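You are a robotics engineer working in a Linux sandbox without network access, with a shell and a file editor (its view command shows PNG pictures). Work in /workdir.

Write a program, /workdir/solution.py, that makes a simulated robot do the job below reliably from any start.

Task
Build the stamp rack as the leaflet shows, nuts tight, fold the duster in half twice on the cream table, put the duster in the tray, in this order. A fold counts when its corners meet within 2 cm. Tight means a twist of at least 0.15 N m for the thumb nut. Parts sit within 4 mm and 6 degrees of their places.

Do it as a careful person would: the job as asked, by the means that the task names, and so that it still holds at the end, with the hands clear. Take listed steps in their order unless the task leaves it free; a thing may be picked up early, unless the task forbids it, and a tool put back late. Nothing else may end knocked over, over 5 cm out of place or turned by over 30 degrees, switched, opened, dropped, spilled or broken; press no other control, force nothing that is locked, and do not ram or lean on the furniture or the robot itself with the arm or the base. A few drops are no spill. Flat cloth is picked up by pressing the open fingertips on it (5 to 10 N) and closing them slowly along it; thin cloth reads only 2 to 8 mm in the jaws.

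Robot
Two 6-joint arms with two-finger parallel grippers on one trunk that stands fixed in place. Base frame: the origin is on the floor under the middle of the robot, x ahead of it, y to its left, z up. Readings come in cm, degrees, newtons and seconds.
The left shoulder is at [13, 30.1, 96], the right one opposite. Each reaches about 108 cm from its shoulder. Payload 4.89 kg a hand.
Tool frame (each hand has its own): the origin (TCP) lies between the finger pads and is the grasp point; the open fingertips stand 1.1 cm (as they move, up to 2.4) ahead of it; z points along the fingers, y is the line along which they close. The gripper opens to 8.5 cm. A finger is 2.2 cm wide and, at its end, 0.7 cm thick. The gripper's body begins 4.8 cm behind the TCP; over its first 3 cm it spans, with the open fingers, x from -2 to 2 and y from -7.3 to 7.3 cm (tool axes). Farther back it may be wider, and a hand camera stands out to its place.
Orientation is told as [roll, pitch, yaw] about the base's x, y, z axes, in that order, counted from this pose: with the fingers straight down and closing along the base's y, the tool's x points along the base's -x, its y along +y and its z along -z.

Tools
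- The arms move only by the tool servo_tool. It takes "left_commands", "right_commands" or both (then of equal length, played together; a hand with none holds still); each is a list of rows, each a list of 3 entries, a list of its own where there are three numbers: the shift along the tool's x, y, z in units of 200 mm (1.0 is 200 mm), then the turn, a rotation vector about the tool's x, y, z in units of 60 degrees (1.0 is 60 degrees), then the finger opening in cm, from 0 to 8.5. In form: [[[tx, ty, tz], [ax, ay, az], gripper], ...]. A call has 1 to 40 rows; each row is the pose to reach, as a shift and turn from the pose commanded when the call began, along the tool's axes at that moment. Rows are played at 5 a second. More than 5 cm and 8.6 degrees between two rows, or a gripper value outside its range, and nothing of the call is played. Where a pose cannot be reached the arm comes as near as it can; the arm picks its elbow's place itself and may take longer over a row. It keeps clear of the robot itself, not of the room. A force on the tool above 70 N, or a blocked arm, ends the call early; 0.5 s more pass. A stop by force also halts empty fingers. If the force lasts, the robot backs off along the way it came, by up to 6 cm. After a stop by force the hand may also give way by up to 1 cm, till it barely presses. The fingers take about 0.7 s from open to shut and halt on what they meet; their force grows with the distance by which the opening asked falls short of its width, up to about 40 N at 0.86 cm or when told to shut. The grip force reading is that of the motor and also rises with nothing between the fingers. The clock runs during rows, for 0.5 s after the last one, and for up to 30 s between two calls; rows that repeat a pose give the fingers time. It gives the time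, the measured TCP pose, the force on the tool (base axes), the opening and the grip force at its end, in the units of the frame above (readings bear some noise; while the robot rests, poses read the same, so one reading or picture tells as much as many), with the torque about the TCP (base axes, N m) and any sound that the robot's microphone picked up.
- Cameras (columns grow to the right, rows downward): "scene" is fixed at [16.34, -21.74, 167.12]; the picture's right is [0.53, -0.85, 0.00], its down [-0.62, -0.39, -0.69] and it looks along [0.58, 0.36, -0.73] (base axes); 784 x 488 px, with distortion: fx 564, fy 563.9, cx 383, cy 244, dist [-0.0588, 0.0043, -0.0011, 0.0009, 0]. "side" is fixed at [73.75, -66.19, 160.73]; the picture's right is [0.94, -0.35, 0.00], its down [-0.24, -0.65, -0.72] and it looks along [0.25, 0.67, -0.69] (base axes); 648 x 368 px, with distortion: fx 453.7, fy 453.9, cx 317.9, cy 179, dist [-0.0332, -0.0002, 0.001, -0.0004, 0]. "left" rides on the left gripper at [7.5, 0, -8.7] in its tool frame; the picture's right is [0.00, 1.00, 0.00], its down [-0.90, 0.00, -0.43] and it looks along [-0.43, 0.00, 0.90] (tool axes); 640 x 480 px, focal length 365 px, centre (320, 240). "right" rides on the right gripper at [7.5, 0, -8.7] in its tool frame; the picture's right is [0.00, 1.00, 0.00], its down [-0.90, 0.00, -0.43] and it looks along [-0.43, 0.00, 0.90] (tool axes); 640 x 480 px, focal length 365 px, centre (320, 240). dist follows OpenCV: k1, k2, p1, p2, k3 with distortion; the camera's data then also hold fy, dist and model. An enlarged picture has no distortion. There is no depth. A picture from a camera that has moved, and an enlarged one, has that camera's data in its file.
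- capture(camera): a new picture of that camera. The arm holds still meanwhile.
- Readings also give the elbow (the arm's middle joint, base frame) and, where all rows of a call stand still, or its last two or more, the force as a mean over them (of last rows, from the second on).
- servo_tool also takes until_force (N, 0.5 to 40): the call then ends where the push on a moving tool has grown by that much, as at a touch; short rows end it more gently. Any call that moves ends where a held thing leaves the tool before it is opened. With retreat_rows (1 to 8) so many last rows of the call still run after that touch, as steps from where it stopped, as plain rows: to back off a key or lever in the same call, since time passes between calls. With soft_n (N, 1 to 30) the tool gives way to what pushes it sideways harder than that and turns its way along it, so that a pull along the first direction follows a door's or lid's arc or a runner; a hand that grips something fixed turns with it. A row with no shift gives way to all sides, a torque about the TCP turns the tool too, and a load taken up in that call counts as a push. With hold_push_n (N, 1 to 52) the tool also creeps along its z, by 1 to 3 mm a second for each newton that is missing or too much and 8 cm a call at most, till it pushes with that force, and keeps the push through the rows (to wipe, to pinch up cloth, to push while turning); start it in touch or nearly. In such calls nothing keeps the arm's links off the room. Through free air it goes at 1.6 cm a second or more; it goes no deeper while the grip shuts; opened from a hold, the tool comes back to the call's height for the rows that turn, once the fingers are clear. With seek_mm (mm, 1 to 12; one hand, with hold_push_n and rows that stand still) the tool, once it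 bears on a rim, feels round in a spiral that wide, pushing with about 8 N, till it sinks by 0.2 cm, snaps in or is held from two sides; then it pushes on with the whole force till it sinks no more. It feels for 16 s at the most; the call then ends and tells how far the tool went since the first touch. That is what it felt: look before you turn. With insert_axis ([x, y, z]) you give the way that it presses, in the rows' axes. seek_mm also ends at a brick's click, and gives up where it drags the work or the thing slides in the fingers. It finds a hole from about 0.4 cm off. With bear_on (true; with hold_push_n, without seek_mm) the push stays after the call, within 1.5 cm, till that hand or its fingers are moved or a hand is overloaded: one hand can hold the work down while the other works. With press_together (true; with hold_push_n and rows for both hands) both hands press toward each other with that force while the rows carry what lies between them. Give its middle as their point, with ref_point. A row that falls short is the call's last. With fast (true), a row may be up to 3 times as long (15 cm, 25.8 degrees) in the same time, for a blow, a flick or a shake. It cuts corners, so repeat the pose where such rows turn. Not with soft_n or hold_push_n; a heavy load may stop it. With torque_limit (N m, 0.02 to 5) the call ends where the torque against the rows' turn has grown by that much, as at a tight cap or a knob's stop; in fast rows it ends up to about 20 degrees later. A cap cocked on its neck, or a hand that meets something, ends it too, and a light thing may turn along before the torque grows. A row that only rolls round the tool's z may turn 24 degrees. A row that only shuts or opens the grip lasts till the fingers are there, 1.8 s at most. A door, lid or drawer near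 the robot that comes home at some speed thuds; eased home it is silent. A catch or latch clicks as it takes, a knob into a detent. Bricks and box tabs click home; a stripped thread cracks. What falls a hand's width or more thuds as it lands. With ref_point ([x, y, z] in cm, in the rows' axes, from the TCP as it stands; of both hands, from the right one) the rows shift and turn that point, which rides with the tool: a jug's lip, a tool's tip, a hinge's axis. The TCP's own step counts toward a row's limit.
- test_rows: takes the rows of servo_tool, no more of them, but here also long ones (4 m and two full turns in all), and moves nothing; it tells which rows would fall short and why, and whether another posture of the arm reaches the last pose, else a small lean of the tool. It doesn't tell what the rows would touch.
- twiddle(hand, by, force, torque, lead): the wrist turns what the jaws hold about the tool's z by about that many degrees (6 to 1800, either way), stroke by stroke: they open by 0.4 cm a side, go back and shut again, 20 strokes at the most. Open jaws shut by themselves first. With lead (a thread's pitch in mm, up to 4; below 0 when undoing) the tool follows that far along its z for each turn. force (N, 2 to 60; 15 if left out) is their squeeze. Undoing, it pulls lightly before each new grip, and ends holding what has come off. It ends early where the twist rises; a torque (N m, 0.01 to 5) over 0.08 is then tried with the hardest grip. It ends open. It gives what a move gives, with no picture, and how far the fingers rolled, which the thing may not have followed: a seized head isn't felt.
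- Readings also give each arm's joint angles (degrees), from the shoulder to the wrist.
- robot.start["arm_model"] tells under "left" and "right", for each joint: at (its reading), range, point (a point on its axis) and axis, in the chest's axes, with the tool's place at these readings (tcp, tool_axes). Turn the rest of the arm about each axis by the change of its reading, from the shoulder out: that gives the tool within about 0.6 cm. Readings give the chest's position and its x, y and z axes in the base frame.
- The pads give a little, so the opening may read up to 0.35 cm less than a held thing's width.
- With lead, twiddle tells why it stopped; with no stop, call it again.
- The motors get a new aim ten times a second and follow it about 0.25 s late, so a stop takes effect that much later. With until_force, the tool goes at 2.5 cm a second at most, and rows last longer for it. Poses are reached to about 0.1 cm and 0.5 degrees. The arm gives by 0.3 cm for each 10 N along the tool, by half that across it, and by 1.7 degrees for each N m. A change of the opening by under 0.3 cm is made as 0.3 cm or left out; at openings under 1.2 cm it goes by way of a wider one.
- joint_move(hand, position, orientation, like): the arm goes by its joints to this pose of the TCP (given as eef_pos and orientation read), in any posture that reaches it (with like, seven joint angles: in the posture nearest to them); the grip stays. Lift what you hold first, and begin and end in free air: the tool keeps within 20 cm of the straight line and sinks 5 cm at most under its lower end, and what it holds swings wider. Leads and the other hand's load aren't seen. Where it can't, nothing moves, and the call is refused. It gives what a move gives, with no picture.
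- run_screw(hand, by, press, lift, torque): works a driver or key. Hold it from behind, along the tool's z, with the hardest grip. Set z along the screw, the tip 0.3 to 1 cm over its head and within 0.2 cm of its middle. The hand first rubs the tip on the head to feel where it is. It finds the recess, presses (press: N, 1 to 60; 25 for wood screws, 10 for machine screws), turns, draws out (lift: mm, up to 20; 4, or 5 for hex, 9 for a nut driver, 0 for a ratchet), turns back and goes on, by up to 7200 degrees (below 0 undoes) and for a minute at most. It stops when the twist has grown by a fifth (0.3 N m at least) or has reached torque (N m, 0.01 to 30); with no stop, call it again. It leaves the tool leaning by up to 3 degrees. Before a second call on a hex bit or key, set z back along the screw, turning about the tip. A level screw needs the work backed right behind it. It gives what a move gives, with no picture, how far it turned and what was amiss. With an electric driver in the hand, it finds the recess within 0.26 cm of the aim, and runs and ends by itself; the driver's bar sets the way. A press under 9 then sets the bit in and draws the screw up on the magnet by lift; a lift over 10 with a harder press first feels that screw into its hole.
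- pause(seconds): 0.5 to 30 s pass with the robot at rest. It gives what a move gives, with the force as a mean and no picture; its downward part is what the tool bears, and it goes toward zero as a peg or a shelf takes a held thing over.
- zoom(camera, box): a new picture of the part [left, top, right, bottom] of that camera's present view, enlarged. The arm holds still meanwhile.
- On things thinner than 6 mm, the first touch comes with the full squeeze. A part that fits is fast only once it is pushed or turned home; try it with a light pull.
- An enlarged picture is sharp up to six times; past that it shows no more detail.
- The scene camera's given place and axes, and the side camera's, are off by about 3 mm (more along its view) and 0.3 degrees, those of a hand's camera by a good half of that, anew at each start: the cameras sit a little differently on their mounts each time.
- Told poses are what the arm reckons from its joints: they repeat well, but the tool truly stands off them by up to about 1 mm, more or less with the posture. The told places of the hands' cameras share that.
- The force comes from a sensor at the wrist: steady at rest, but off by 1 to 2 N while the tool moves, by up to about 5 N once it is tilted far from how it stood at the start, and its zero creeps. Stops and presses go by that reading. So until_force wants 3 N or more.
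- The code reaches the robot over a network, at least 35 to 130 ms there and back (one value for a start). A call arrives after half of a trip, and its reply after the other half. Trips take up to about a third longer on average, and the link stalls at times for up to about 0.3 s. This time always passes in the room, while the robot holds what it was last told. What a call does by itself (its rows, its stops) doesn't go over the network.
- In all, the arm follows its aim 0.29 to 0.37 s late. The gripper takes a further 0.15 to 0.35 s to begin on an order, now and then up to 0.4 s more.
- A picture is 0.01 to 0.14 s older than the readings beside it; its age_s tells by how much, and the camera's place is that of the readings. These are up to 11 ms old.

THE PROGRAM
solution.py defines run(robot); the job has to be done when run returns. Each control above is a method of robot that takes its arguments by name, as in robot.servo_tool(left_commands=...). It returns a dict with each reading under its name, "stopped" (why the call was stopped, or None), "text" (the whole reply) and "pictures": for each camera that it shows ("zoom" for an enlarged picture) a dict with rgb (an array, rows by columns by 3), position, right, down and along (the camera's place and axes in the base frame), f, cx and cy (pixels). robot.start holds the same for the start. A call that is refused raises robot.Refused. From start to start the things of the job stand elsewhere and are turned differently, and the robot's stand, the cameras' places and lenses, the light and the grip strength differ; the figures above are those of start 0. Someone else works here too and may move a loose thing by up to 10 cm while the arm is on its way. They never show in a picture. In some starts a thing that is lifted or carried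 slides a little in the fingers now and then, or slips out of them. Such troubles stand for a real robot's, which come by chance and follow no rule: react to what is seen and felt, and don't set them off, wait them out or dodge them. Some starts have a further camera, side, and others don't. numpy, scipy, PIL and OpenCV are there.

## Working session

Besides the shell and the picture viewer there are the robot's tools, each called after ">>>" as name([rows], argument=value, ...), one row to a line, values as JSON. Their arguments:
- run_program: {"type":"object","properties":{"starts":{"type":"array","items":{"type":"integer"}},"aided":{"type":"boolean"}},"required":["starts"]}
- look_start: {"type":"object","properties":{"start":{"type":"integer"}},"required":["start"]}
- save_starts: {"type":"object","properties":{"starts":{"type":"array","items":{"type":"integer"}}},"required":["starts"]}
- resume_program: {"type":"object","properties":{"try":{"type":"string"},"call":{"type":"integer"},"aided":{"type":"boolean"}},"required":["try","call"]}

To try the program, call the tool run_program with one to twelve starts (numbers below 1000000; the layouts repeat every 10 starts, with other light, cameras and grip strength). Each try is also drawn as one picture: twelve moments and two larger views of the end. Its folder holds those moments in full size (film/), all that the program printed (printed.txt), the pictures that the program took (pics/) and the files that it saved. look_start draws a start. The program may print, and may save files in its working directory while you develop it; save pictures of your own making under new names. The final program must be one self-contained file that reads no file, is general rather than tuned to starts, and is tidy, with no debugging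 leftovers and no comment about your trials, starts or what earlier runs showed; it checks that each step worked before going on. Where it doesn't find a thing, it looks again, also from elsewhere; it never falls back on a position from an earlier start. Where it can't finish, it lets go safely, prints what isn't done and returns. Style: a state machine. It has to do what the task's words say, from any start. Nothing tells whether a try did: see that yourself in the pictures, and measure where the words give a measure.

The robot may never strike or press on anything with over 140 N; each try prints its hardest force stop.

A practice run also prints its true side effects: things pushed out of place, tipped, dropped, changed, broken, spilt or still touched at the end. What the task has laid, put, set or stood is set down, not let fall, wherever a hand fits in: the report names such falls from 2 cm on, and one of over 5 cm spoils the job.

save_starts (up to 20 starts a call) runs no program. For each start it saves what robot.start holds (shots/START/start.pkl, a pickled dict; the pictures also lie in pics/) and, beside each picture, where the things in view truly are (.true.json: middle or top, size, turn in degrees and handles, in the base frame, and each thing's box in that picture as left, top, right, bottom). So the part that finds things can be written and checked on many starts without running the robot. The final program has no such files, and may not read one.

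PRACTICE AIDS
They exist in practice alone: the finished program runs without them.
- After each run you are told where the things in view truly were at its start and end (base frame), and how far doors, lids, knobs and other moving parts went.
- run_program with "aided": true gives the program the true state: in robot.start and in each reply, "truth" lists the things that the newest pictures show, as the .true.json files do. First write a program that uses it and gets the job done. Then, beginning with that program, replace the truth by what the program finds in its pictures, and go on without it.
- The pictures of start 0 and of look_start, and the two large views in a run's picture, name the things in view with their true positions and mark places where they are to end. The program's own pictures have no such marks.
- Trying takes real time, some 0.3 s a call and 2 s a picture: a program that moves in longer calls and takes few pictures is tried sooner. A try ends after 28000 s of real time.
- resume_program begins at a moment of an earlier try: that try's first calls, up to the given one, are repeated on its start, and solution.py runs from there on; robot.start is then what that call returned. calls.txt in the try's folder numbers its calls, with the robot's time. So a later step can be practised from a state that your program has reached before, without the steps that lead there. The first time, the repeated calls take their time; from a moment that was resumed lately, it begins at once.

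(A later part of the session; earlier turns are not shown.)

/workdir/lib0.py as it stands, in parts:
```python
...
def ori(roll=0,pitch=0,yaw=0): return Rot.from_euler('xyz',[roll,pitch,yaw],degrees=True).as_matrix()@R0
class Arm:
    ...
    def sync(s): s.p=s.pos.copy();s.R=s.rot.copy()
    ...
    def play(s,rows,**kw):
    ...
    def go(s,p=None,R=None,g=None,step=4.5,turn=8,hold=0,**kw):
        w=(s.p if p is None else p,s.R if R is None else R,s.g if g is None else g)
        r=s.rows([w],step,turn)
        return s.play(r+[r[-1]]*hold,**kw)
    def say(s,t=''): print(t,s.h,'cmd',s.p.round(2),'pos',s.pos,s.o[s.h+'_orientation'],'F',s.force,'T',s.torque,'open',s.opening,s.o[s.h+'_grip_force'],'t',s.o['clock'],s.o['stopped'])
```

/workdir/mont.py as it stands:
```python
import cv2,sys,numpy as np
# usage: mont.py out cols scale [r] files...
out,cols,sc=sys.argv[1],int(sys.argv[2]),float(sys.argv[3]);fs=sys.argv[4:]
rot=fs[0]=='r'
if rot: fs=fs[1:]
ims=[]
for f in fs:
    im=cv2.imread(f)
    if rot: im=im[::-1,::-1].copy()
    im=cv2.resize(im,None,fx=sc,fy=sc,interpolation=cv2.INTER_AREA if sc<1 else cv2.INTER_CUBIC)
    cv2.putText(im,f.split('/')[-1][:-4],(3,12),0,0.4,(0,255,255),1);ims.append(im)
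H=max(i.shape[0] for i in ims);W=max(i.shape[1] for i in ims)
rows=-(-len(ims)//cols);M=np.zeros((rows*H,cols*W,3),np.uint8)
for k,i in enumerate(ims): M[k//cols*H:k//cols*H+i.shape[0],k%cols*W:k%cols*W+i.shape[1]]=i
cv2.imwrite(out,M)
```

>>> run_program(starts=[1,2,3,4,5,6,7,8,9], aided=true)

```text
start 1: the program ran to its end; ended at 9 s after 8 calls; force stops 0; side effects: none; picture: runs/003_start1/film.png
truly, at the start (base frame, cm): stamp rack base middle [95.4, 47.2, 75.1], turned -90.0 degrees; small ink pad middle [97.6, 65.9, 74.8], turned -70.0 degrees; rack post middle [86.5, 64.0, 80.0], turned -90.0 degrees; rack post middle [86.5, 46.0, 80.0], turned -90.0 degrees; slotted bar middle [72.5, 55.0, 76.9], turned -90.0 degrees; round stamp middle [85.5, 55.0, 78.5], turned -90.0 degrees; round stamp middle [78.8, 63.8, 78.5], turned 44.0 degrees; round stamp middle [85.5, 59.6, 78.5], turned -90.0 degrees; thumb nut middle [74.1, 39.8, 74.7], turned 69.0 degrees; thumb nut middle [85.4, 39.1, 74.7], turned -44.0 degrees; stamp knob middle [97.0, 71.2, 75.1], turned 21.0 degrees; stamp knob middle [79.0, 55.0, 76.7], turned 90.0 degrees; stamp knob middle [65.2, 52.0, 75.1], turned -142.0 degrees; duster middle [83.2, 11.2, 75.8], its own corners [[77.2, 2.0, 74.1], [75.5, 13.2, 75.9], [88.6, 15.6, 74.1], [93.4, 7.1, 74.4]], 29% lying open; cream table top [103.5, 24.0, 74.0], turned -90.0 degrees; duster tray top [81.7, -15.4, 74.4], turned -84.0 degrees
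truly, at the end (base frame, cm): stamp rack base middle [95.4, 47.2, 75.1], turned -90.0 degrees; small ink pad middle [97.6, 65.9, 74.8], turned -70.0 degrees; rack post middle [86.5, 64.0, 80.0], turned -90.0 degrees; rack post middle [86.5, 46.0, 80.0], turned -90.0 degrees; slotted bar middle [72.5, 55.0, 76.9], turned -90.0 degrees; round stamp middle [85.5, 55.0, 78.5], turned -90.0 degrees; round stamp middle [78.8, 63.8, 78.5], turned 44.0 degrees; round stamp middle [85.5, 59.6, 78.5], turned -90.0 degrees; thumb nut middle [74.1, 39.8, 74.7], turned 69.0 degrees; thumb nut middle [85.4, 39.1, 74.7], turned -44.0 degrees; stamp knob middle [97.0, 71.2, 75.1], turned 21.0 degrees; stamp knob middle [79.0, 55.0, 76.7], turned 90.0 degrees; stamp knob middle [65.2, 52.0, 75.1], turned -142.0 degrees; duster middle [83.2, 11.2, 75.8], its own corners [[77.2, 2.0, 74.1], [75.5, 13.2, 75.9], [88.6, 15.6, 74.1], [93.4, 7.1, 74.4]], 29% lying open; cream table top [103.5, 24.0, 74.0], turned -90.0 degrees; duster tray top [81.7, -15.4, 74.4], turned -84.0 degrees

start 2: the program ran to its end; ended at 8 s after 8 calls; force stops 0; side effects: none; picture: runs/003_start2/film.png
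truly, at the start (base frame, cm): stamp rack base middle [94.9, 41.7, 75.1], turned -91.0 degrees; small ink pad middle [89.6, 62.5, 74.8], turned -101.0 degrees; rack post middle [81.5, 64.0, 80.0], turned -90.0 degrees; rack post middle [81.5, 46.0, 80.0], turned -90.0 degrees; slotted bar middle [67.5, 55.0, 76.9], turned -90.0 degrees; round stamp middle [80.5, 55.0, 78.5], turned -90.0 degrees; round stamp middle [86.8, 53.1, 75.4], turned -180.0 degrees; round stamp middle [80.5, 59.6, 78.5], turned -90.0 degrees; thumb nut middle [71.2, 68.7, 75.2], turned 179.0 degrees; thumb nut middle [88.4, 72.0, 74.7], turned -73.0 degrees; stamp knob middle [76.8, 43.4, 76.7], turned 3.0 degrees; stamp knob middle [74.0, 55.0, 76.7], turned 90.0 degrees; stamp knob middle [60.2, 53.9, 75.1], turned 81.0 degrees; duster middle [86.0, 9.8, 76.0], its own corners [[78.9, 2.6, 74.1], [79.4, 14.2, 76.5], [92.1, 12.6, 74.1], [92.6, 1.4, 74.2]], 29% lying open; cream table top [98.5, 24.0, 74.0], turned -90.0 degrees; duster tray top [77.7, -13.8, 74.4], turned -51.0 degrees
truly, at the end (base frame, cm): stamp rack base middle [94.9, 41.7, 75.1], turned -91.0 degrees; small ink pad middle [89.6, 62.5, 74.8], turned -101.0 degrees; rack post middle [81.5, 64.0, 80.0], turned -90.0 degrees; rack post middle [81.5, 46.0, 80.0], turned -90.0 degrees; slotted bar middle [67.5, 55.0, 76.9], turned -90.0 degrees; round stamp middle [80.5, 55.0, 78.5], turned -90.0 degrees; round stamp middle [86.8, 53.1, 75.4], turned -180.0 degrees; round stamp middle [80.5, 59.6, 78.5], turned -90.0 degrees; thumb nut middle [71.2, 68.7, 75.2], turned 179.0 degrees; thumb nut middle [88.4, 72.0, 74.7], turned -73.0 degrees; stamp knob middle [76.8, 43.4, 76.7], turned 3.0 degrees; stamp knob middle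 [74.0, 55.0, 76.7], turned 90.0 degrees; stamp knob middle [60.2, 53.9, 75.1], turned 81.0 degrees; duster middle [86.0, 9.8, 76.0], its own corners [[78.9, 2.6, 74.1], [79.4, 14.2, 76.5], [92.1, 12.6, 74.1], [92.6, 1.4, 74.2]], 29% lying open; cream table top [98.5, 24.0, 74.0], turned -90.0 degrees; duster tray top [77.7, -13.8, 74.4], turned -51.0 degrees

start 3: the program ran to its end; ended at 7 s after 8 calls; force stops 0; side effects: none; picture: runs/003_start3/film.png
truly, at the start (base frame, cm): stamp rack base middle [98.6, 39.4, 75.1], turned -97.0 degrees; small ink pad middle [95.8, 57.0, 74.8], turned -95.0 degrees; rack post middle [86.5, 59.0, 80.0], turned -90.0 degrees; rack post middle [86.5, 41.0, 80.0], turned -90.0 degrees; slotted bar middle [72.5, 50.0, 76.9], turned -90.0 degrees; round stamp middle [85.5, 50.0, 78.5], turned -90.0 degrees; round stamp middle [75.9, 35.8, 76.9], turned -66.0 degrees; round stamp middle [85.5, 54.6, 78.5], turned -90.0 degrees; thumb nut middle [88.6, 34.5, 74.7], turned 10.0 degrees; thumb nut middle [79.2, 63.9, 75.2], turned -6.0 degrees; stamp knob middle [82.5, 31.0, 75.1], turned 129.0 degrees; stamp knob middle [79.0, 50.0, 76.7], turned 90.0 degrees; stamp knob middle [94.5, 63.5, 75.1], turned 15.0 degrees; duster middle [92.5, 12.8, 75.7], its own corners [[87.4, 2.8, 74.1], [84.5, 14.2, 76.2], [95.0, 18.4, 74.1], [104.7, 8.1, 74.5]], 36% lying open; cream table top [103.5, 19.0, 74.0], turned -90.0 degrees; duster tray top [85.1, -16.9, 74.4], turned -79.0 degrees
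truly, at the end (base frame, cm): stamp rack base middle [98.6, 39.4, 75.1], turned -97.0 degrees; small ink pad middle [95.8, 57.0, 74.8], turned -95.0 degrees; rack post middle [86.5, 59.0, 80.0], turned -90.0 degrees; rack post middle [86.5, 41.0, 80.0], turned -90.0 degrees; slotted bar middle [72.5, 50.0, 76.9], turned -90.0 degrees; round stamp middle [85.5, 50.0, 78.5], turned -90.0 degrees; round stamp middle [75.9, 35.8, 76.9], turned -66.0 degrees; round stamp middle [85.5, 54.6, 78.5], turned -90.0 degrees; thumb nut middle [88.6, 34.5, 74.7], turned 10.0 degrees; thumb nut middle [79.2, 63.9, 75.2], turned -6.0 degrees; stamp knob middle [82.5, 31.0, 75.1], turned 129.0 degrees; stamp knob middle [79.0, 50.0, 76.7], turned 90.0 degrees; stamp knob middle [94.5, 63.5, 75.1], turned 15.0 degrees; duster middle [92.5, 12.8, 75.7], its own corners [[87.4, 2.8, 74.1], [84.5, 14.2, 76.2], [95.0, 18.4, 74.1], [104.7, 8.1, 74.5]], 36% lying open; cream table top [103.5, 19.0, 74.0], turned -90.0 degrees; duster tray top [85.1, -16.9, 74.4], turned -79.0 degrees

start 4: the program ran to its end; ended at 7 s after 8 calls; force stops 0; side effects: none; picture: runs/003_start4/film.png
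truly, at the start (base frame, cm): stamp rack base middle [95.8, 41.4, 75.1], turned -93.0 degrees; small ink pad middle [98.2, 61.9, 74.8], turned -83.0 degrees; rack post middle [86.5, 59.0, 80.0], turned -90.0 degrees; rack post middle [86.5, 41.0, 80.0], turned -90.0 degrees; slotted bar middle [72.5, 50.0, 76.9], turned -90.0 degrees; round stamp middle [85.5, 50.0, 78.5], turned -90.0 degrees; round stamp middle [99.4, 65.4, 76.4], turned 156.0 degrees; round stamp middle [85.5, 54.6, 78.5], turned -90.0 degrees; thumb nut middle [82.4, 41.0, 76.3], turned 107.0 degrees; thumb nut middle [64.9, 44.5, 74.7], turned -92.0 degrees; stamp knob middle [87.4, 36.5, 75.1], turned -120.0 degrees; stamp knob middle [79.0, 50.0, 76.7], turned 90.0 degrees; stamp knob middle [72.8, 29.5, 75.2], turned -137.0 degrees; duster middle [86.4, 9.7, 75.6], its own corners [[81.6, 0.6, 74.1], [77.9, 10.7, 74.1], [91.4, 14.9, 74.1], [97.9, 7.7, 74.4]], 33% lying open; cream table top [103.5, 19.0, 74.0], turned -90.0 degrees; duster tray top [86.6, -19.5, 74.4], turned -107.0 degrees
truly, at the end (base frame, cm): stamp rack base middle [95.8, 41.4, 75.1], turned -93.0 degrees; small ink pad middle [98.2, 61.9, 74.8], turned -83.0 degrees; rack post middle [86.5, 59.0, 80.0], turned -90.0 degrees; rack post middle [86.5, 41.0, 80.0], turned -90.0 degrees; slotted bar middle [72.5, 50.0, 76.9], turned -90.0 degrees; round stamp middle [85.5, 50.0, 78.5], turned -90.0 degrees; round stamp middle [99.4, 65.4, 76.4], turned 156.0 degrees; round stamp middle [85.5, 54.6, 78.5], turned -90.0 degrees; thumb nut middle [82.4, 41.0, 76.3], turned 107.0 degrees; thumb nut middle [64.9, 44.5, 74.7], turned -92.0 degrees; stamp knob middle [87.4, 36.5, 75.1], turned -120.0 degrees; stamp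 knob middle [79.0, 50.0, 76.7], turned 90.0 degrees; stamp knob middle [72.8, 29.5, 75.2], turned -137.0 degrees; duster middle [86.4, 9.7, 75.6], its own corners [[81.6, 0.6, 74.1], [77.9, 10.7, 74.1], [91.4, 14.9, 74.1], [97.9, 7.7, 74.4]], 33% lying open; cream table top [103.5, 19.0, 74.0], turned -90.0 degrees; duster tray top [86.6, -19.5, 74.4], turned -107.0 degrees

start 5: the program ran to its end; ended at 10 s after 8 calls; force stops 0; side effects: none; picture: runs/003_start5/film.png
truly, at the start (base frame, cm): stamp rack base middle [91.3, 39.4, 75.1], turned -89.0 degrees; small ink pad middle [92.0, 58.9, 74.8], turned -76.0 degrees; rack post middle [81.5, 59.0, 80.0], turned -90.0 degrees; rack post middle [81.5, 41.0, 80.0], turned -90.0 degrees; slotted bar middle [67.5, 50.0, 76.9], turned -90.0 degrees; round stamp middle [80.5, 50.0, 78.5], turned -90.0 degrees; round stamp middle [85.2, 36.6, 75.6], turned -54.0 degrees; round stamp middle [80.5, 54.6, 78.5], turned -90.0 degrees; thumb nut middle [73.3, 64.3, 74.7], turned 36.0 degrees; thumb nut middle [95.7, 61.8, 74.7], turned -127.0 degrees; stamp knob middle [74.6, 31.4, 75.1], turned 179.0 degrees; stamp knob middle [74.0, 50.0, 76.7], turned 90.0 degrees; stamp knob middle [90.6, 52.9, 75.1], turned 164.0 degrees; duster middle [81.3, 7.0, 75.7], its own corners [[70.6, 1.3, 74.1], [73.6, 13.3, 75.0], [87.1, 8.0, 74.1], [81.7, -0.1, 76.6]], 34% lying open; cream table top [98.5, 19.0, 74.0], turned -90.0 degrees; duster tray top [78.1, -20.2, 74.4], turned -84.0 degrees
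truly, at the end (base frame, cm): stamp rack base middle [91.3, 39.4, 75.1], turned -89.0 degrees; small ink pad middle [92.0, 58.9, 74.8], turned -76.0 degrees; rack post middle [81.5, 59.0, 80.0], turned -90.0 degrees; rack post middle [81.5, 41.0, 80.0], turned -90.0 degrees; slotted bar middle [67.5, 50.0, 76.9], turned -90.0 degrees; round stamp middle [80.5, 50.0, 78.5], turned -90.0 degrees; round stamp middle [85.2, 36.6, 75.6], turned -54.0 degrees; round stamp middle [80.5, 54.6, 78.5], turned -90.0 degrees; thumb nut middle [73.3, 64.3, 74.7], turned 36.0 degrees; thumb nut middle [95.7, 61.8, 74.7], turned -127.0 degrees; stamp knob middle [74.6, 31.4, 75.1], turned 179.0 degrees; stamp knob middle [74.0, 50.0, 76.7], turned 90.0 degrees; stamp knob middle [90.6, 52.9, 75.1], turned 164.0 degrees; duster middle [81.3, 7.0, 75.7], its own corners [[70.6, 1.3, 74.1], [73.6, 13.3, 75.0], [87.1, 8.0, 74.1], [81.7, -0.1, 76.6]], 34% lying open; cream table top [98.5, 19.0, 74.0], turned -90.0 degrees; duster tray top [78.1, -20.2, 74.4], turned -84.0 degrees

start 6: the program ran to its end; ended at 10 s after 8 calls; force stops 0; side effects: none; picture: runs/003_start6/film.png
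truly, at the start (base frame, cm): stamp rack base middle [92.4, 40.3, 75.1], turned -77.0 degrees; small ink pad middle [91.9, 64.5, 74.8], turned -65.0 degrees; rack post middle [81.5, 64.0, 80.0], turned -90.0 degrees; rack post middle [81.5, 46.0, 80.0], turned -90.0 degrees; slotted bar middle [67.5, 55.0, 76.9], turned -90.0 degrees; round stamp middle [80.5, 55.0, 78.5], turned -90.0 degrees; round stamp middle [69.5, 72.3, 76.9], turned 36.0 degrees; round stamp middle [80.5, 59.6, 78.5], turned -90.0 degrees; thumb nut middle [75.0, 64.5, 76.3], turned 90.0 degrees; thumb nut middle [77.7, 35.4, 74.7], turned -25.0 degrees; stamp knob middle [76.5, 72.7, 75.1], turned 9.0 degrees; stamp knob middle [74.0, 55.0, 76.7], turned 90.0 degrees; stamp knob middle [90.6, 69.9, 75.2], turned -154.0 degrees; duster middle [83.9, 16.7, 75.8], its own corners [[79.1, 6.0, 74.1], [74.8, 15.0, 74.7], [89.9, 22.7, 74.1], [93.0, 15.7, 74.1]], 31% lying open; cream table top [98.5, 24.0, 74.0], turned -90.0 degrees; duster tray top [78.1, -15.1, 74.4], turned -103.0 degrees
truly, at the end (base frame, cm): stamp rack base middle [92.4, 40.3, 75.1], turned -77.0 degrees; small ink pad middle [91.9, 64.5, 74.8], turned -65.0 degrees; rack post middle [81.5, 64.0, 80.0], turned -90.0 degrees; rack post middle [81.5, 46.0, 80.0], turned -90.0 degrees; slotted bar middle [67.5, 55.0, 76.9], turned -90.0 degrees; round stamp middle [80.5, 55.0, 78.5], turned -90.0 degrees; round stamp middle [69.5, 72.3, 76.9], turned 36.0 degrees; round stamp middle [80.5, 59.6, 78.5], turned -90.0 degrees; thumb nut middle [75.0, 64.5, 76.3], turned 90.0 degrees; thumb nut middle [77.7, 35.4, 74.7], turned -25.0 degrees; stamp knob middle [76.5, 72.7, 75.1], turned 9.0 degrees; stamp knob middle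 [74.0, 55.0, 76.7], turned 90.0 degrees; stamp knob middle [90.6, 69.9, 75.2], turned -154.0 degrees; duster middle [83.9, 16.7, 75.8], its own corners [[79.1, 6.0, 74.1], [74.8, 15.0, 74.7], [89.9, 22.7, 74.1], [93.0, 15.7, 74.1]], 31% lying open; cream table top [98.5, 24.0, 74.0], turned -90.0 degrees; duster tray top [78.1, -15.1, 74.4], turned -103.0 degrees

start 7: the program ran to its end; ended at 10 s after 8 calls; force stops 0; side effects: none; picture: runs/003_start7/film.png
truly, at the start (base frame, cm): stamp rack base middle [91.1, 51.8, 75.1], turned -93.0 degrees; small ink pad middle [90.8, 69.1, 74.8], turned -94.0 degrees; rack post middle [81.5, 69.0, 80.0], turned -90.0 degrees; rack post middle [81.5, 51.0, 80.0], turned -90.0 degrees; slotted bar middle [67.5, 60.0, 76.9], turned -90.0 degrees; round stamp middle [80.5, 60.0, 78.5], turned -90.0 degrees; round stamp middle [61.3, 59.9, 76.9], turned 66.0 degrees; round stamp middle [80.5, 64.6, 78.5], turned -90.0 degrees; thumb nut middle [93.1, 76.1, 74.7], turned 141.0 degrees; thumb nut middle [82.5, 54.9, 76.3], turned 74.0 degrees; stamp knob middle [78.8, 43.3, 75.1], turned 36.0 degrees; stamp knob middle [74.0, 60.0, 76.7], turned 90.0 degrees; stamp knob middle [77.8, 77.2, 75.1], turned -104.0 degrees; duster middle [85.2, 24.9, 75.8], its own corners [[79.4, 17.8, 74.1], [76.5, 26.5, 74.6], [91.5, 30.0, 74.1], [90.5, 14.0, 74.1]], 33% lying open; cream table top [98.5, 29.0, 74.0], turned -90.0 degrees; duster tray top [80.0, -9.5, 74.4], turned -87.0 degrees
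truly, at the end (base frame, cm): stamp rack base middle [91.1, 51.8, 75.1], turned -93.0 degrees; small ink pad middle [90.8, 69.1, 74.8], turned -94.0 degrees; rack post middle [81.5, 69.0, 80.0], turned -90.0 degrees; rack post middle [81.5, 51.0, 80.0], turned -90.0 degrees; slotted bar middle [67.5, 60.0, 76.9], turned -90.0 degrees; round stamp middle [80.5, 60.0, 78.5], turned -90.0 degrees; round stamp middle [61.3, 59.9, 76.9], turned 66.0 degrees; round stamp middle [80.5, 64.6, 78.5], turned -90.0 degrees; thumb nut middle [93.1, 76.1, 74.7], turned 141.0 degrees; thumb nut middle [82.5, 54.9, 76.3], turned 74.0 degrees; stamp knob middle [78.8, 43.3, 75.1], turned 36.0 degrees; stamp knob middle [74.0, 60.0, 76.7], turned 90.0 degrees; stamp knob middle [77.8, 77.2, 75.1], turned -104.0 degrees; duster middle [85.2, 24.9, 75.8], its own corners [[79.4, 17.8, 74.1], [76.5, 26.5, 74.6], [91.5, 30.0, 74.1], [90.5, 14.0, 74.1]], 33% lying open; cream table top [98.5, 29.0, 74.0], turned -90.0 degrees; duster tray top [80.0, -9.5, 74.4], turned -87.0 degrees

start 8: the program ran to its end; ended at 8 s after 8 calls; force stops 0; side effects: none; picture: runs/003_start8/film.png
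truly, at the start (base frame, cm): stamp rack base middle [94.6, 53.1, 75.1], turned -90.0 degrees; small ink pad middle [90.1, 70.1, 74.8], turned -88.0 degrees; rack post middle [81.5, 74.0, 80.0], turned -90.0 degrees; rack post middle [81.5, 56.0, 80.0], turned -90.0 degrees; slotted bar middle [67.5, 65.0, 76.9], turned -90.0 degrees; round stamp middle [80.5, 65.0, 78.5], turned -90.0 degrees; round stamp middle [76.0, 50.6, 76.9], turned -86.0 degrees; round stamp middle [80.5, 69.6, 78.5], turned -90.0 degrees; thumb nut middle [91.9, 79.8, 74.7], turned -64.0 degrees; thumb nut middle [60.9, 66.4, 74.7], turned 48.0 degrees; stamp knob middle [68.1, 79.3, 75.1], turned 76.0 degrees; stamp knob middle [74.0, 65.0, 76.7], turned 90.0 degrees; stamp knob middle [84.4, 82.6, 75.1], turned -4.0 degrees; duster middle [78.7, 22.1, 76.0], its own corners [[72.4, 17.9, 74.1], [71.4, 27.4, 75.8], [83.4, 24.0, 74.1], [86.2, 13.7, 74.1]], 31% lying open; cream table top [98.5, 34.0, 74.0], turned -90.0 degrees; duster tray top [76.2, -5.1, 74.4], turned -70.0 degrees
truly, at the end (base frame, cm): stamp rack base middle [94.6, 53.1, 75.1], turned -90.0 degrees; small ink pad middle [90.1, 70.1, 74.8], turned -88.0 degrees; rack post middle [81.5, 74.0, 80.0], turned -90.0 degrees; rack post middle [81.5, 56.0, 80.0], turned -90.0 degrees; slotted bar middle [67.5, 65.0, 76.9], turned -90.0 degrees; round stamp middle [80.5, 65.0, 78.5], turned -90.0 degrees; round stamp middle [76.0, 50.6, 76.9], turned -86.0 degrees; round stamp middle [80.5, 69.6, 78.5], turned -90.0 degrees; thumb nut middle [91.9, 79.8, 74.7], turned -64.0 degrees; thumb nut middle [60.9, 66.4, 74.7], turned 48.0 degrees; stamp knob middle [68.1, 79.3, 75.1], turned 76.0 degrees; stamp knob middle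 [74.0, 65.0, 76.7], turned 90.0 degrees; stamp knob middle [84.4, 82.6, 75.1], turned -4.0 degrees; duster middle [78.7, 22.1, 76.0], its own corners [[72.4, 17.9, 74.1], [71.4, 27.4, 75.8], [83.4, 24.0, 74.1], [86.2, 13.7, 74.1]], 31% lying open; cream table top [98.5, 34.0, 74.0], turned -90.0 degrees; duster tray top [76.2, -5.1, 74.4], turned -70.0 degrees

start 9: the program ran to its end; ended at 10 s after 8 calls; force stops 0; side effects: none; picture: runs/003_start9/film.png
truly, at the start (base frame, cm): stamp rack base middle [93.0, 42.6, 75.1], turned -104.0 degrees; small ink pad middle [90.2, 64.2, 74.8], turned -74.0 degrees; rack post middle [81.5, 64.0, 80.0], turned -90.0 degrees; rack post middle [81.5, 46.0, 80.0], turned -90.0 degrees; slotted bar middle [67.5, 55.0, 76.9], turned -90.0 degrees; round stamp middle [80.5, 55.0, 78.5], turned -90.0 degrees; round stamp middle [74.0, 39.4, 76.9], turned 53.0 degrees; round stamp middle [80.5, 59.6, 78.5], turned -90.0 degrees; thumb nut middle [77.6, 65.6, 76.3], turned 49.0 degrees; thumb nut middle [88.7, 73.3, 74.7], turned 46.0 degrees; stamp knob middle [81.2, 37.2, 75.1], turned 55.0 degrees; stamp knob middle [74.0, 55.0, 76.7], turned 90.0 degrees; stamp knob middle [99.5, 67.4, 75.1], turned -52.0 degrees; duster middle [86.3, 14.2, 75.4], its own corners [[81.3, 7.6, 74.1], [78.2, 16.0, 76.4], [91.8, 19.6, 74.1], [96.5, 11.1, 74.1]], 32% lying open; cream table top [98.5, 24.0, 74.0], turned -90.0 degrees; duster tray top [81.6, -14.4, 74.4], turned -73.0 degrees
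truly, at the end (base frame, cm): stamp rack base middle [93.0, 42.6, 75.1], turned -104.0 degrees; small ink pad middle [90.2, 64.2, 74.8], turned -74.0 degrees; rack post middle [81.5, 64.0, 80.0], turned -90.0 degrees; rack post middle [81.5, 46.0, 80.0], turned -90.0 degrees; slotted bar middle [67.5, 55.0, 76.9], turned -90.0 degrees; round stamp middle [80.5, 55.0, 78.5], turned -90.0 degrees; round stamp middle [74.0, 39.4, 76.9], turned 53.0 degrees; round stamp middle [80.5, 59.6, 78.5], turned -90.0 degrees; thumb nut middle [77.6, 65.6, 76.3], turned 49.0 degrees; thumb nut middle [88.7, 73.3, 74.7], turned 46.0 degrees; stamp knob middle [81.2, 37.2, 75.1], turned 55.0 degrees; stamp knob middle [74.0, 55.0, 76.7], turned 90.0 degrees; stamp knob middle [99.5, 67.4, 75.1], turned -52.0 degrees; duster middle [86.3, 14.2, 75.4], its own corners [[81.3, 7.6, 74.1], [78.2, 16.0, 76.4], [91.8, 19.6, 74.1], [96.5, 11.1, 74.1]], 32% lying open; cream table top [98.5, 24.0, 74.0], turned -90.0 degrees; duster tray top [81.6, -14.4, 74.4], turned -73.0 degrees
```

```bash
cd /workdir; ls runs runs/*start1 runs/*start1/pics
```

```text
runs:
002_start0
003_start1
003_start2
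003_start3
003_start4
003_start5
003_start6
003_start7
003_start8
003_start9

runs/003_start1:
calls.txt
film
film.png
log.pkl
pics
printed.txt
solution.py

runs/003_start1/pics:
000_left.json
000_left.png
000_right.json
000_right.png
000_scene.json
000_scene.png
000_side.json
000_side.png
002_left.json
002_left.png
005_left.json
005_left.png
007_left.json
007_left.png
009_left.json
009_left.png
```

```bash
cd /workdir; python3 mont.py tmp/a.png 3 0.8 r runs/003_start*/pics/002_left.png;  python3 mont.py tmp/b.png 3 1 r runs/003_start{1,2,3,4,6,8}/pics/007_left.png runs/003_start{4,5,7}/pics/005_left.png
```

```text
[ WARN:0@0.062] global loadsave.cpp:275 findDecoder imread_('runs/003_start4/pics/005_left.png'): can't open/read file: check file path/integrity
Traceback (most recent call last):
  File "/workdir/mont.py", line 9, in <module>
    if rot: im=im[::-1,::-1].copy()
               ~~^^^^^^^^^^^
TypeError: 'NoneType' object is not subscriptable
```

View /workdir/tmp/a.png

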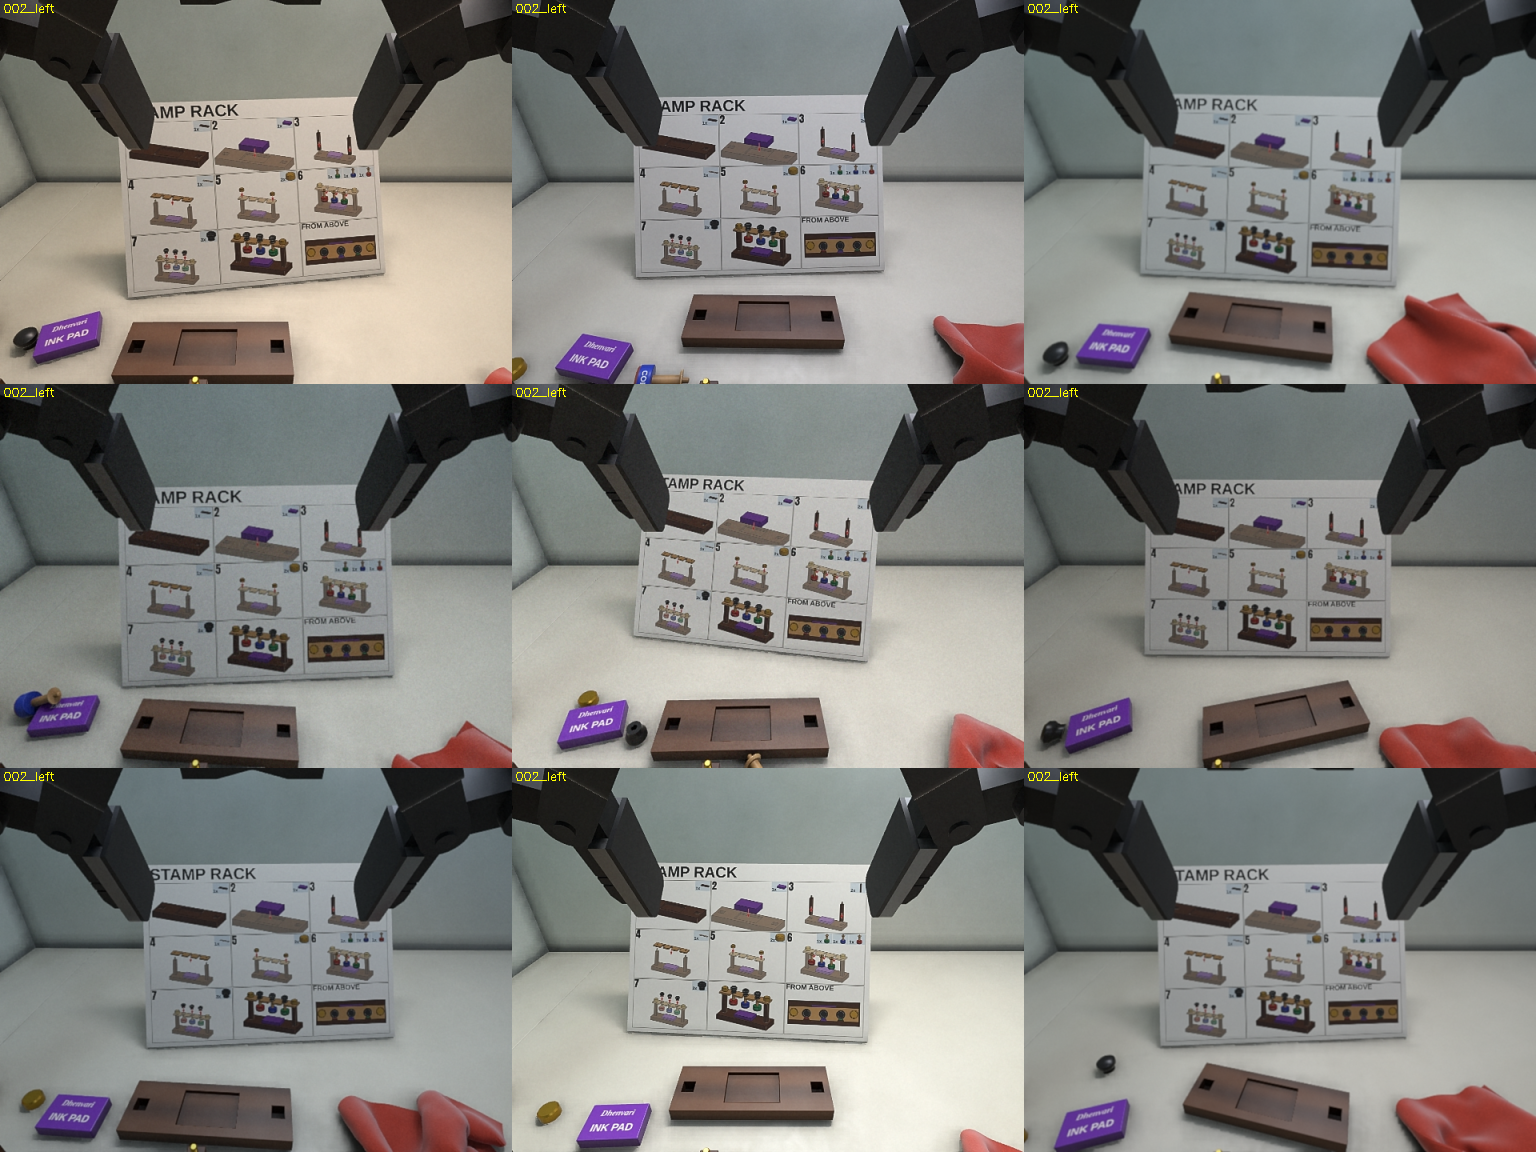

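View /workdir/tmp/b.png

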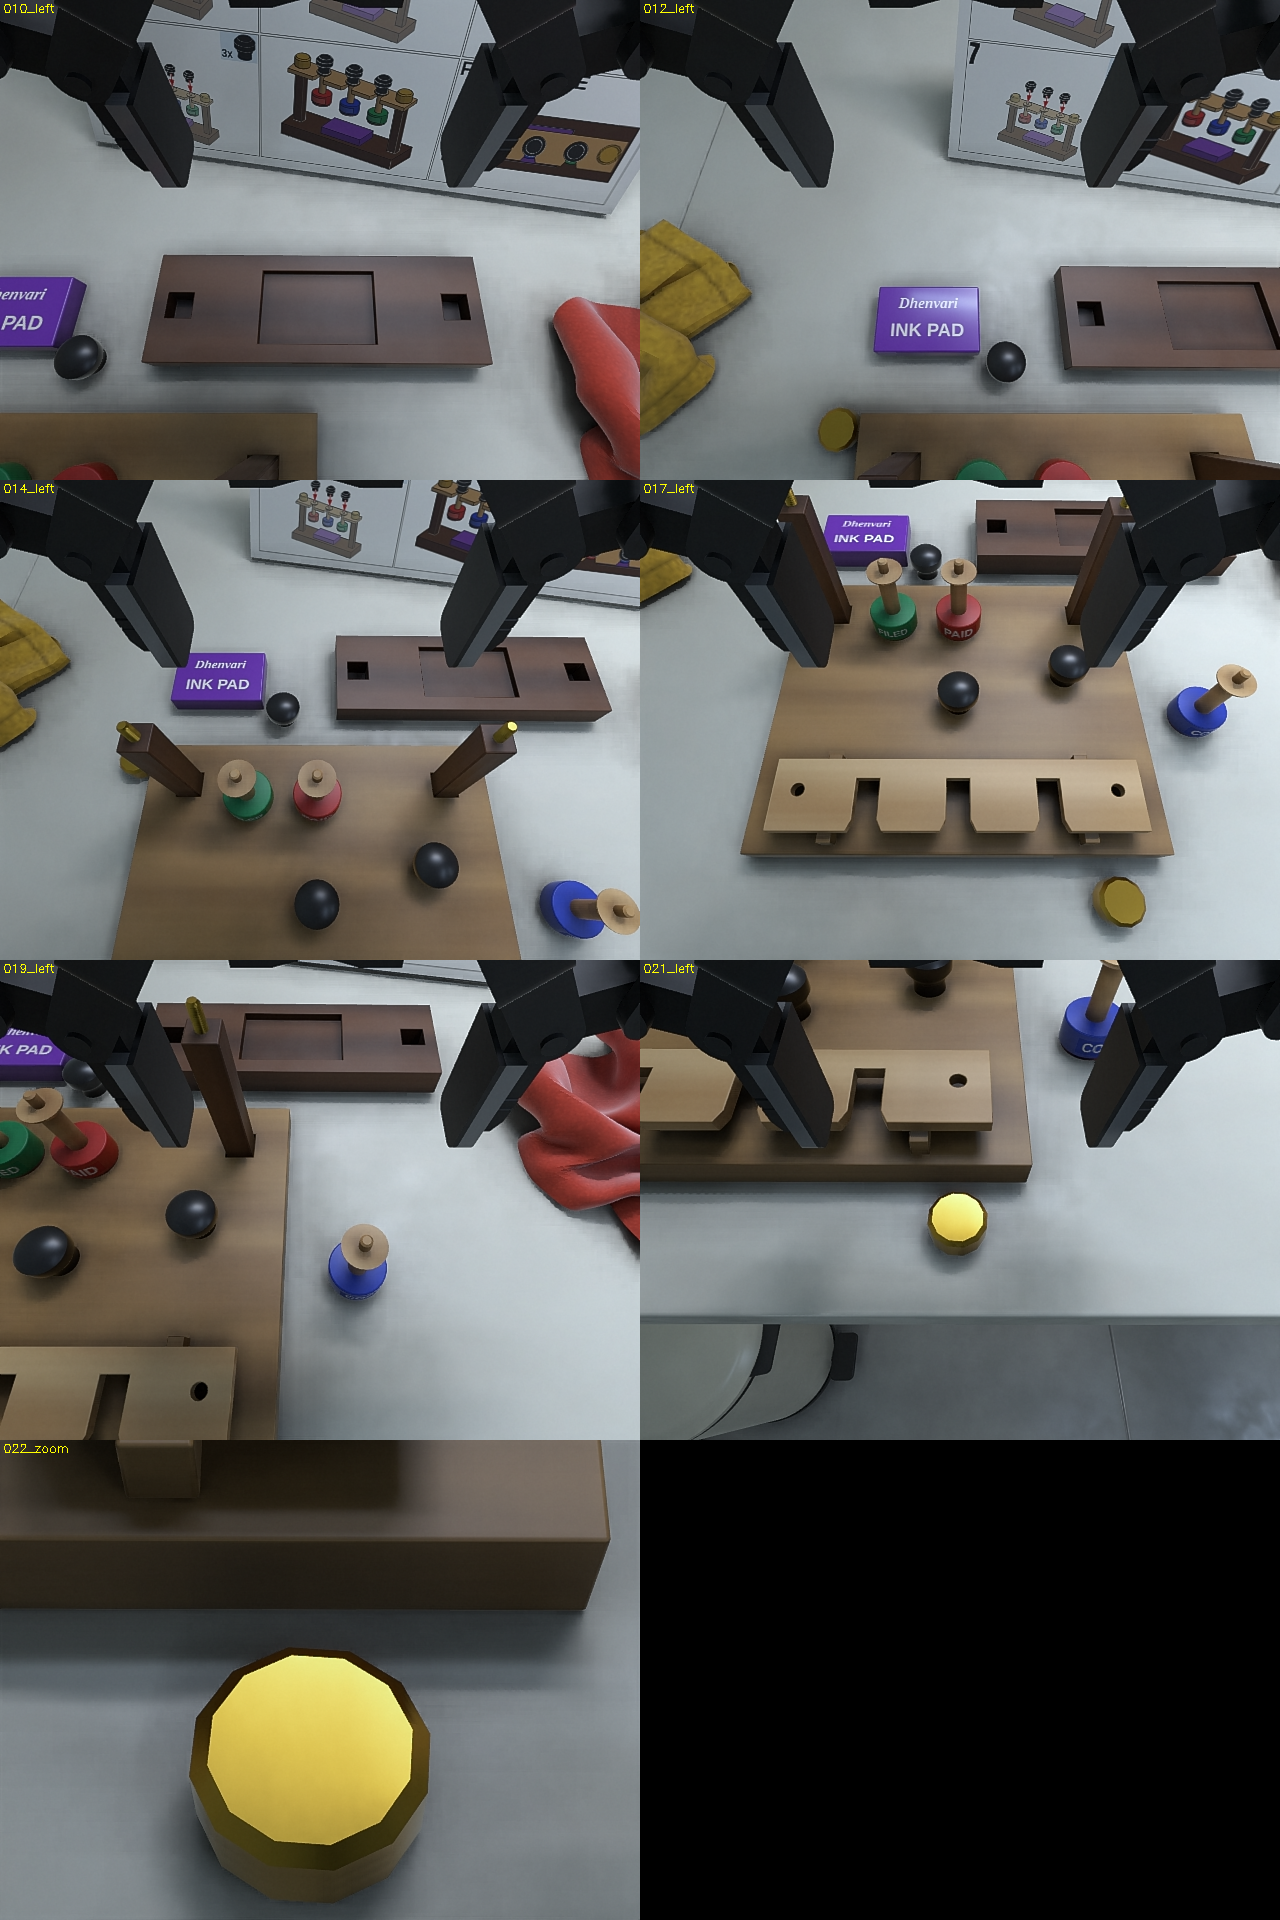

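```bash
cd /workdir; rm tmp/b.png; python3 -c "
import pickle,cv2,numpy as np
sel=[(1,2),(2,2),(2,3),(3,2),(4,2),(4,1),(5,1),(6,2),(8,2)]
ims=[]
for s,k in sel:
    o=pickle.load(open(f'runs/003_start{s}/log.pkl','rb'))[k]
    im=o['pictures']['left']['rgb'][::-1,::-1,::-1][120:,60:580].copy();cv2.putText(im,str(s),(3,22),0,0.8,(0,255,255),2);ims.append(im)
cv2.imwrite('tmp/b.png',np.vstack([np.hstack(ims[i:i+3]) for i in(0,3,6)]))
print(o['truth'][-3:])
"
```

```text
[{'name': 'duster', 'centre': [78.7, 22.1, 76.0], 'corners': [[70.4, 15.7, 74.5], [86.2, 13.7, 74.1], [89.1, 27.5, 74.9], [76.3, 30.4, 74.5]], 'top_z': 80.6, 'own_corners': [[72.4, 17.9, 74.1], [71.4, 27.4, 75.8], [83.4, 24.0, 74.1], [86.2, 13.7, 74.1]], 'lies_open': 0.31}, {'name': 'cream table', 'top': [98.5, 34.0, 74.0], 'size': [118.0, 78.0], 'yaw': -90.0}, {'name': 'duster tray', 'top': [76.2, -5.1, 74.4], 'size': [22.4, 22.4], 'yaw': -70.0}]
```

View /workdir/tmp/b.png

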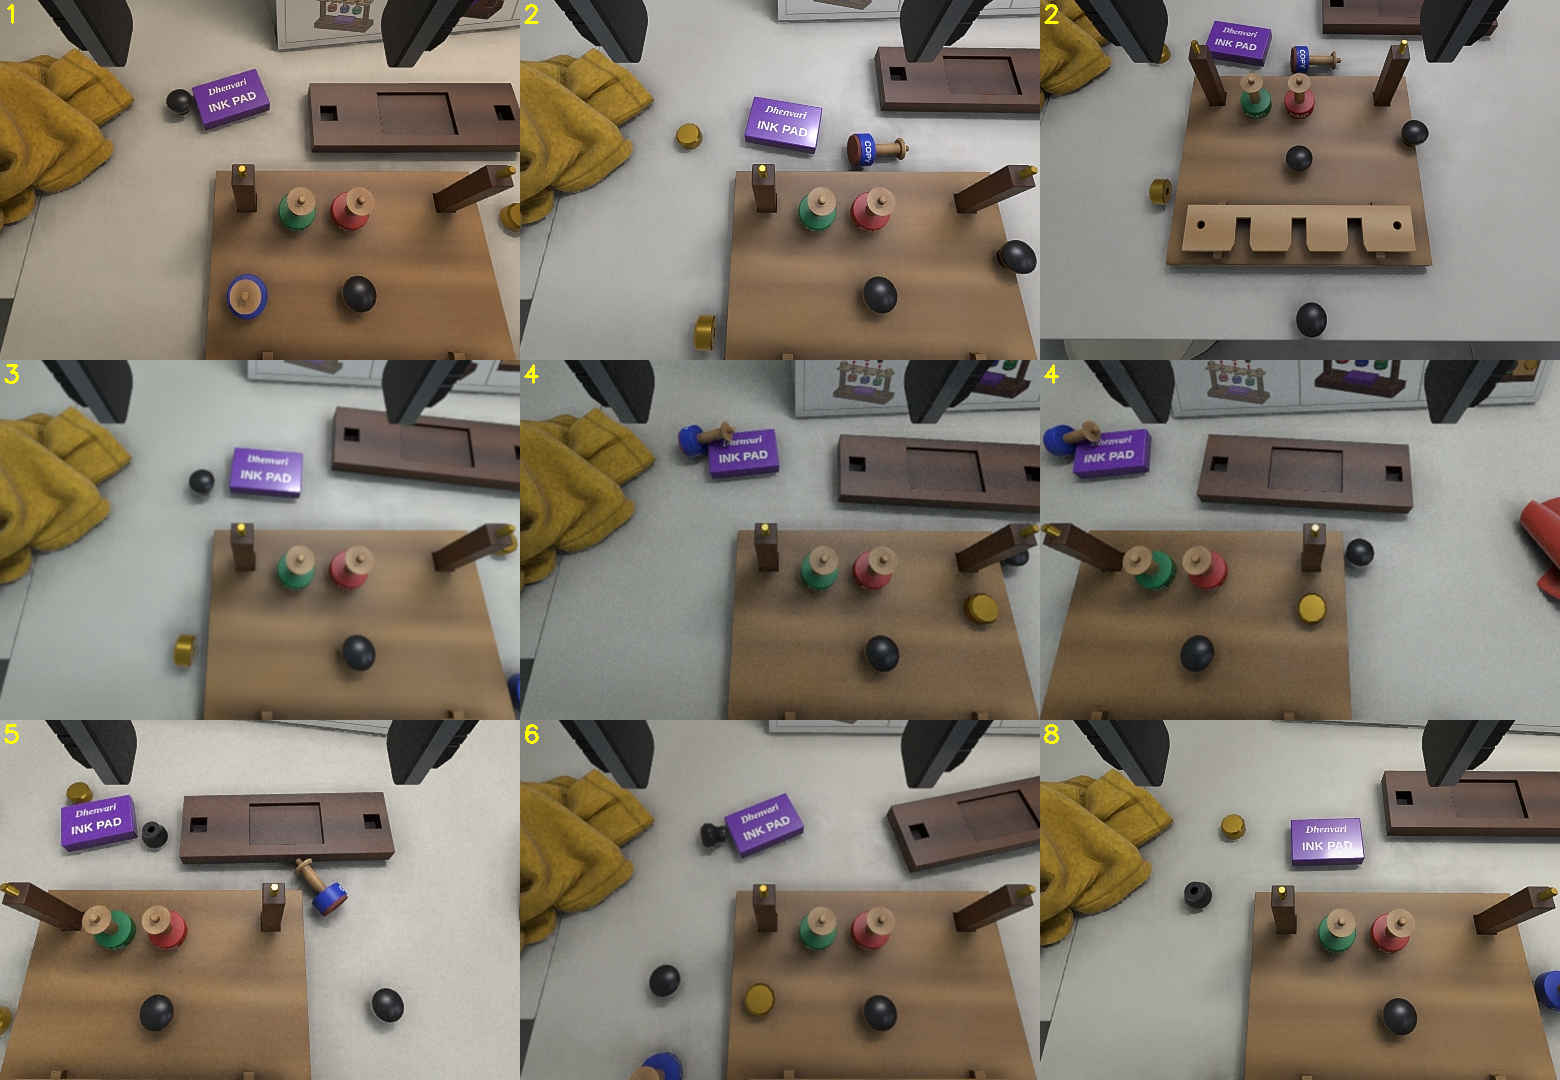

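```bash
cd /workdir; cat lib0.py > solution.py; cat >> solution.py <<'E'
def run(robot):
    L=Arm(robot,'left');Rr=Arm(robot,'right')
    def D(o):
        for t in o['truth']:
            if t['name']=='duster': print('  D',t['own_corners'],t['lies_open'],t['top_z']);return t
    d=D(robot.start)
    Rr.go([50,-25,100],ori(0,0,0))
    L.go([82,24,100],ori(0,10,0));robot.capture(camera='left')
    c=np.array(d['own_corners'][3]);m=np.array(d['centre']);u=(m-c);u[2]=0;u/=np.linalg.norm(u)
    p=c+u*2.5
    yaw=np.degrees(np.arctan2(-u[1],-u[0]))
    L.go([p[0],p[1],82],ori(0,0,yaw),g=3);L.say()
    L.go([p[0],p[1],75],step=0.5,until_force=5);L.say()
    rows=[(L.p,L.R,g) for g in np.linspace(3,0,10)]+[(L.p,L.R,0)]*3
    o=L.play(rows,hold_push_n=7);L.sync();L.say();print(o['text'][-300:])
    robot.capture(camera='left')
    o=L.go([80,22,120],ori(0,0,yaw),step=2);L.say();D(o)
    D(robot.capture(camera='side'))
    Rr.go([55,-5,95],ori(0,-65,45));Rr.say()
    D(robot.capture(camera='right'))
    D(robot.capture(camera='scene'))
    L.go([88,30,116],step=2);L.say()
    L.go([66,8,77.5],step=1.5);L.say()
    L.go(g=4,hold=3)
    L.go([78,20,112],ori(0,10,0),g=8.5);D(robot.capture(camera='left'))
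E
```

```text
(no output)
```

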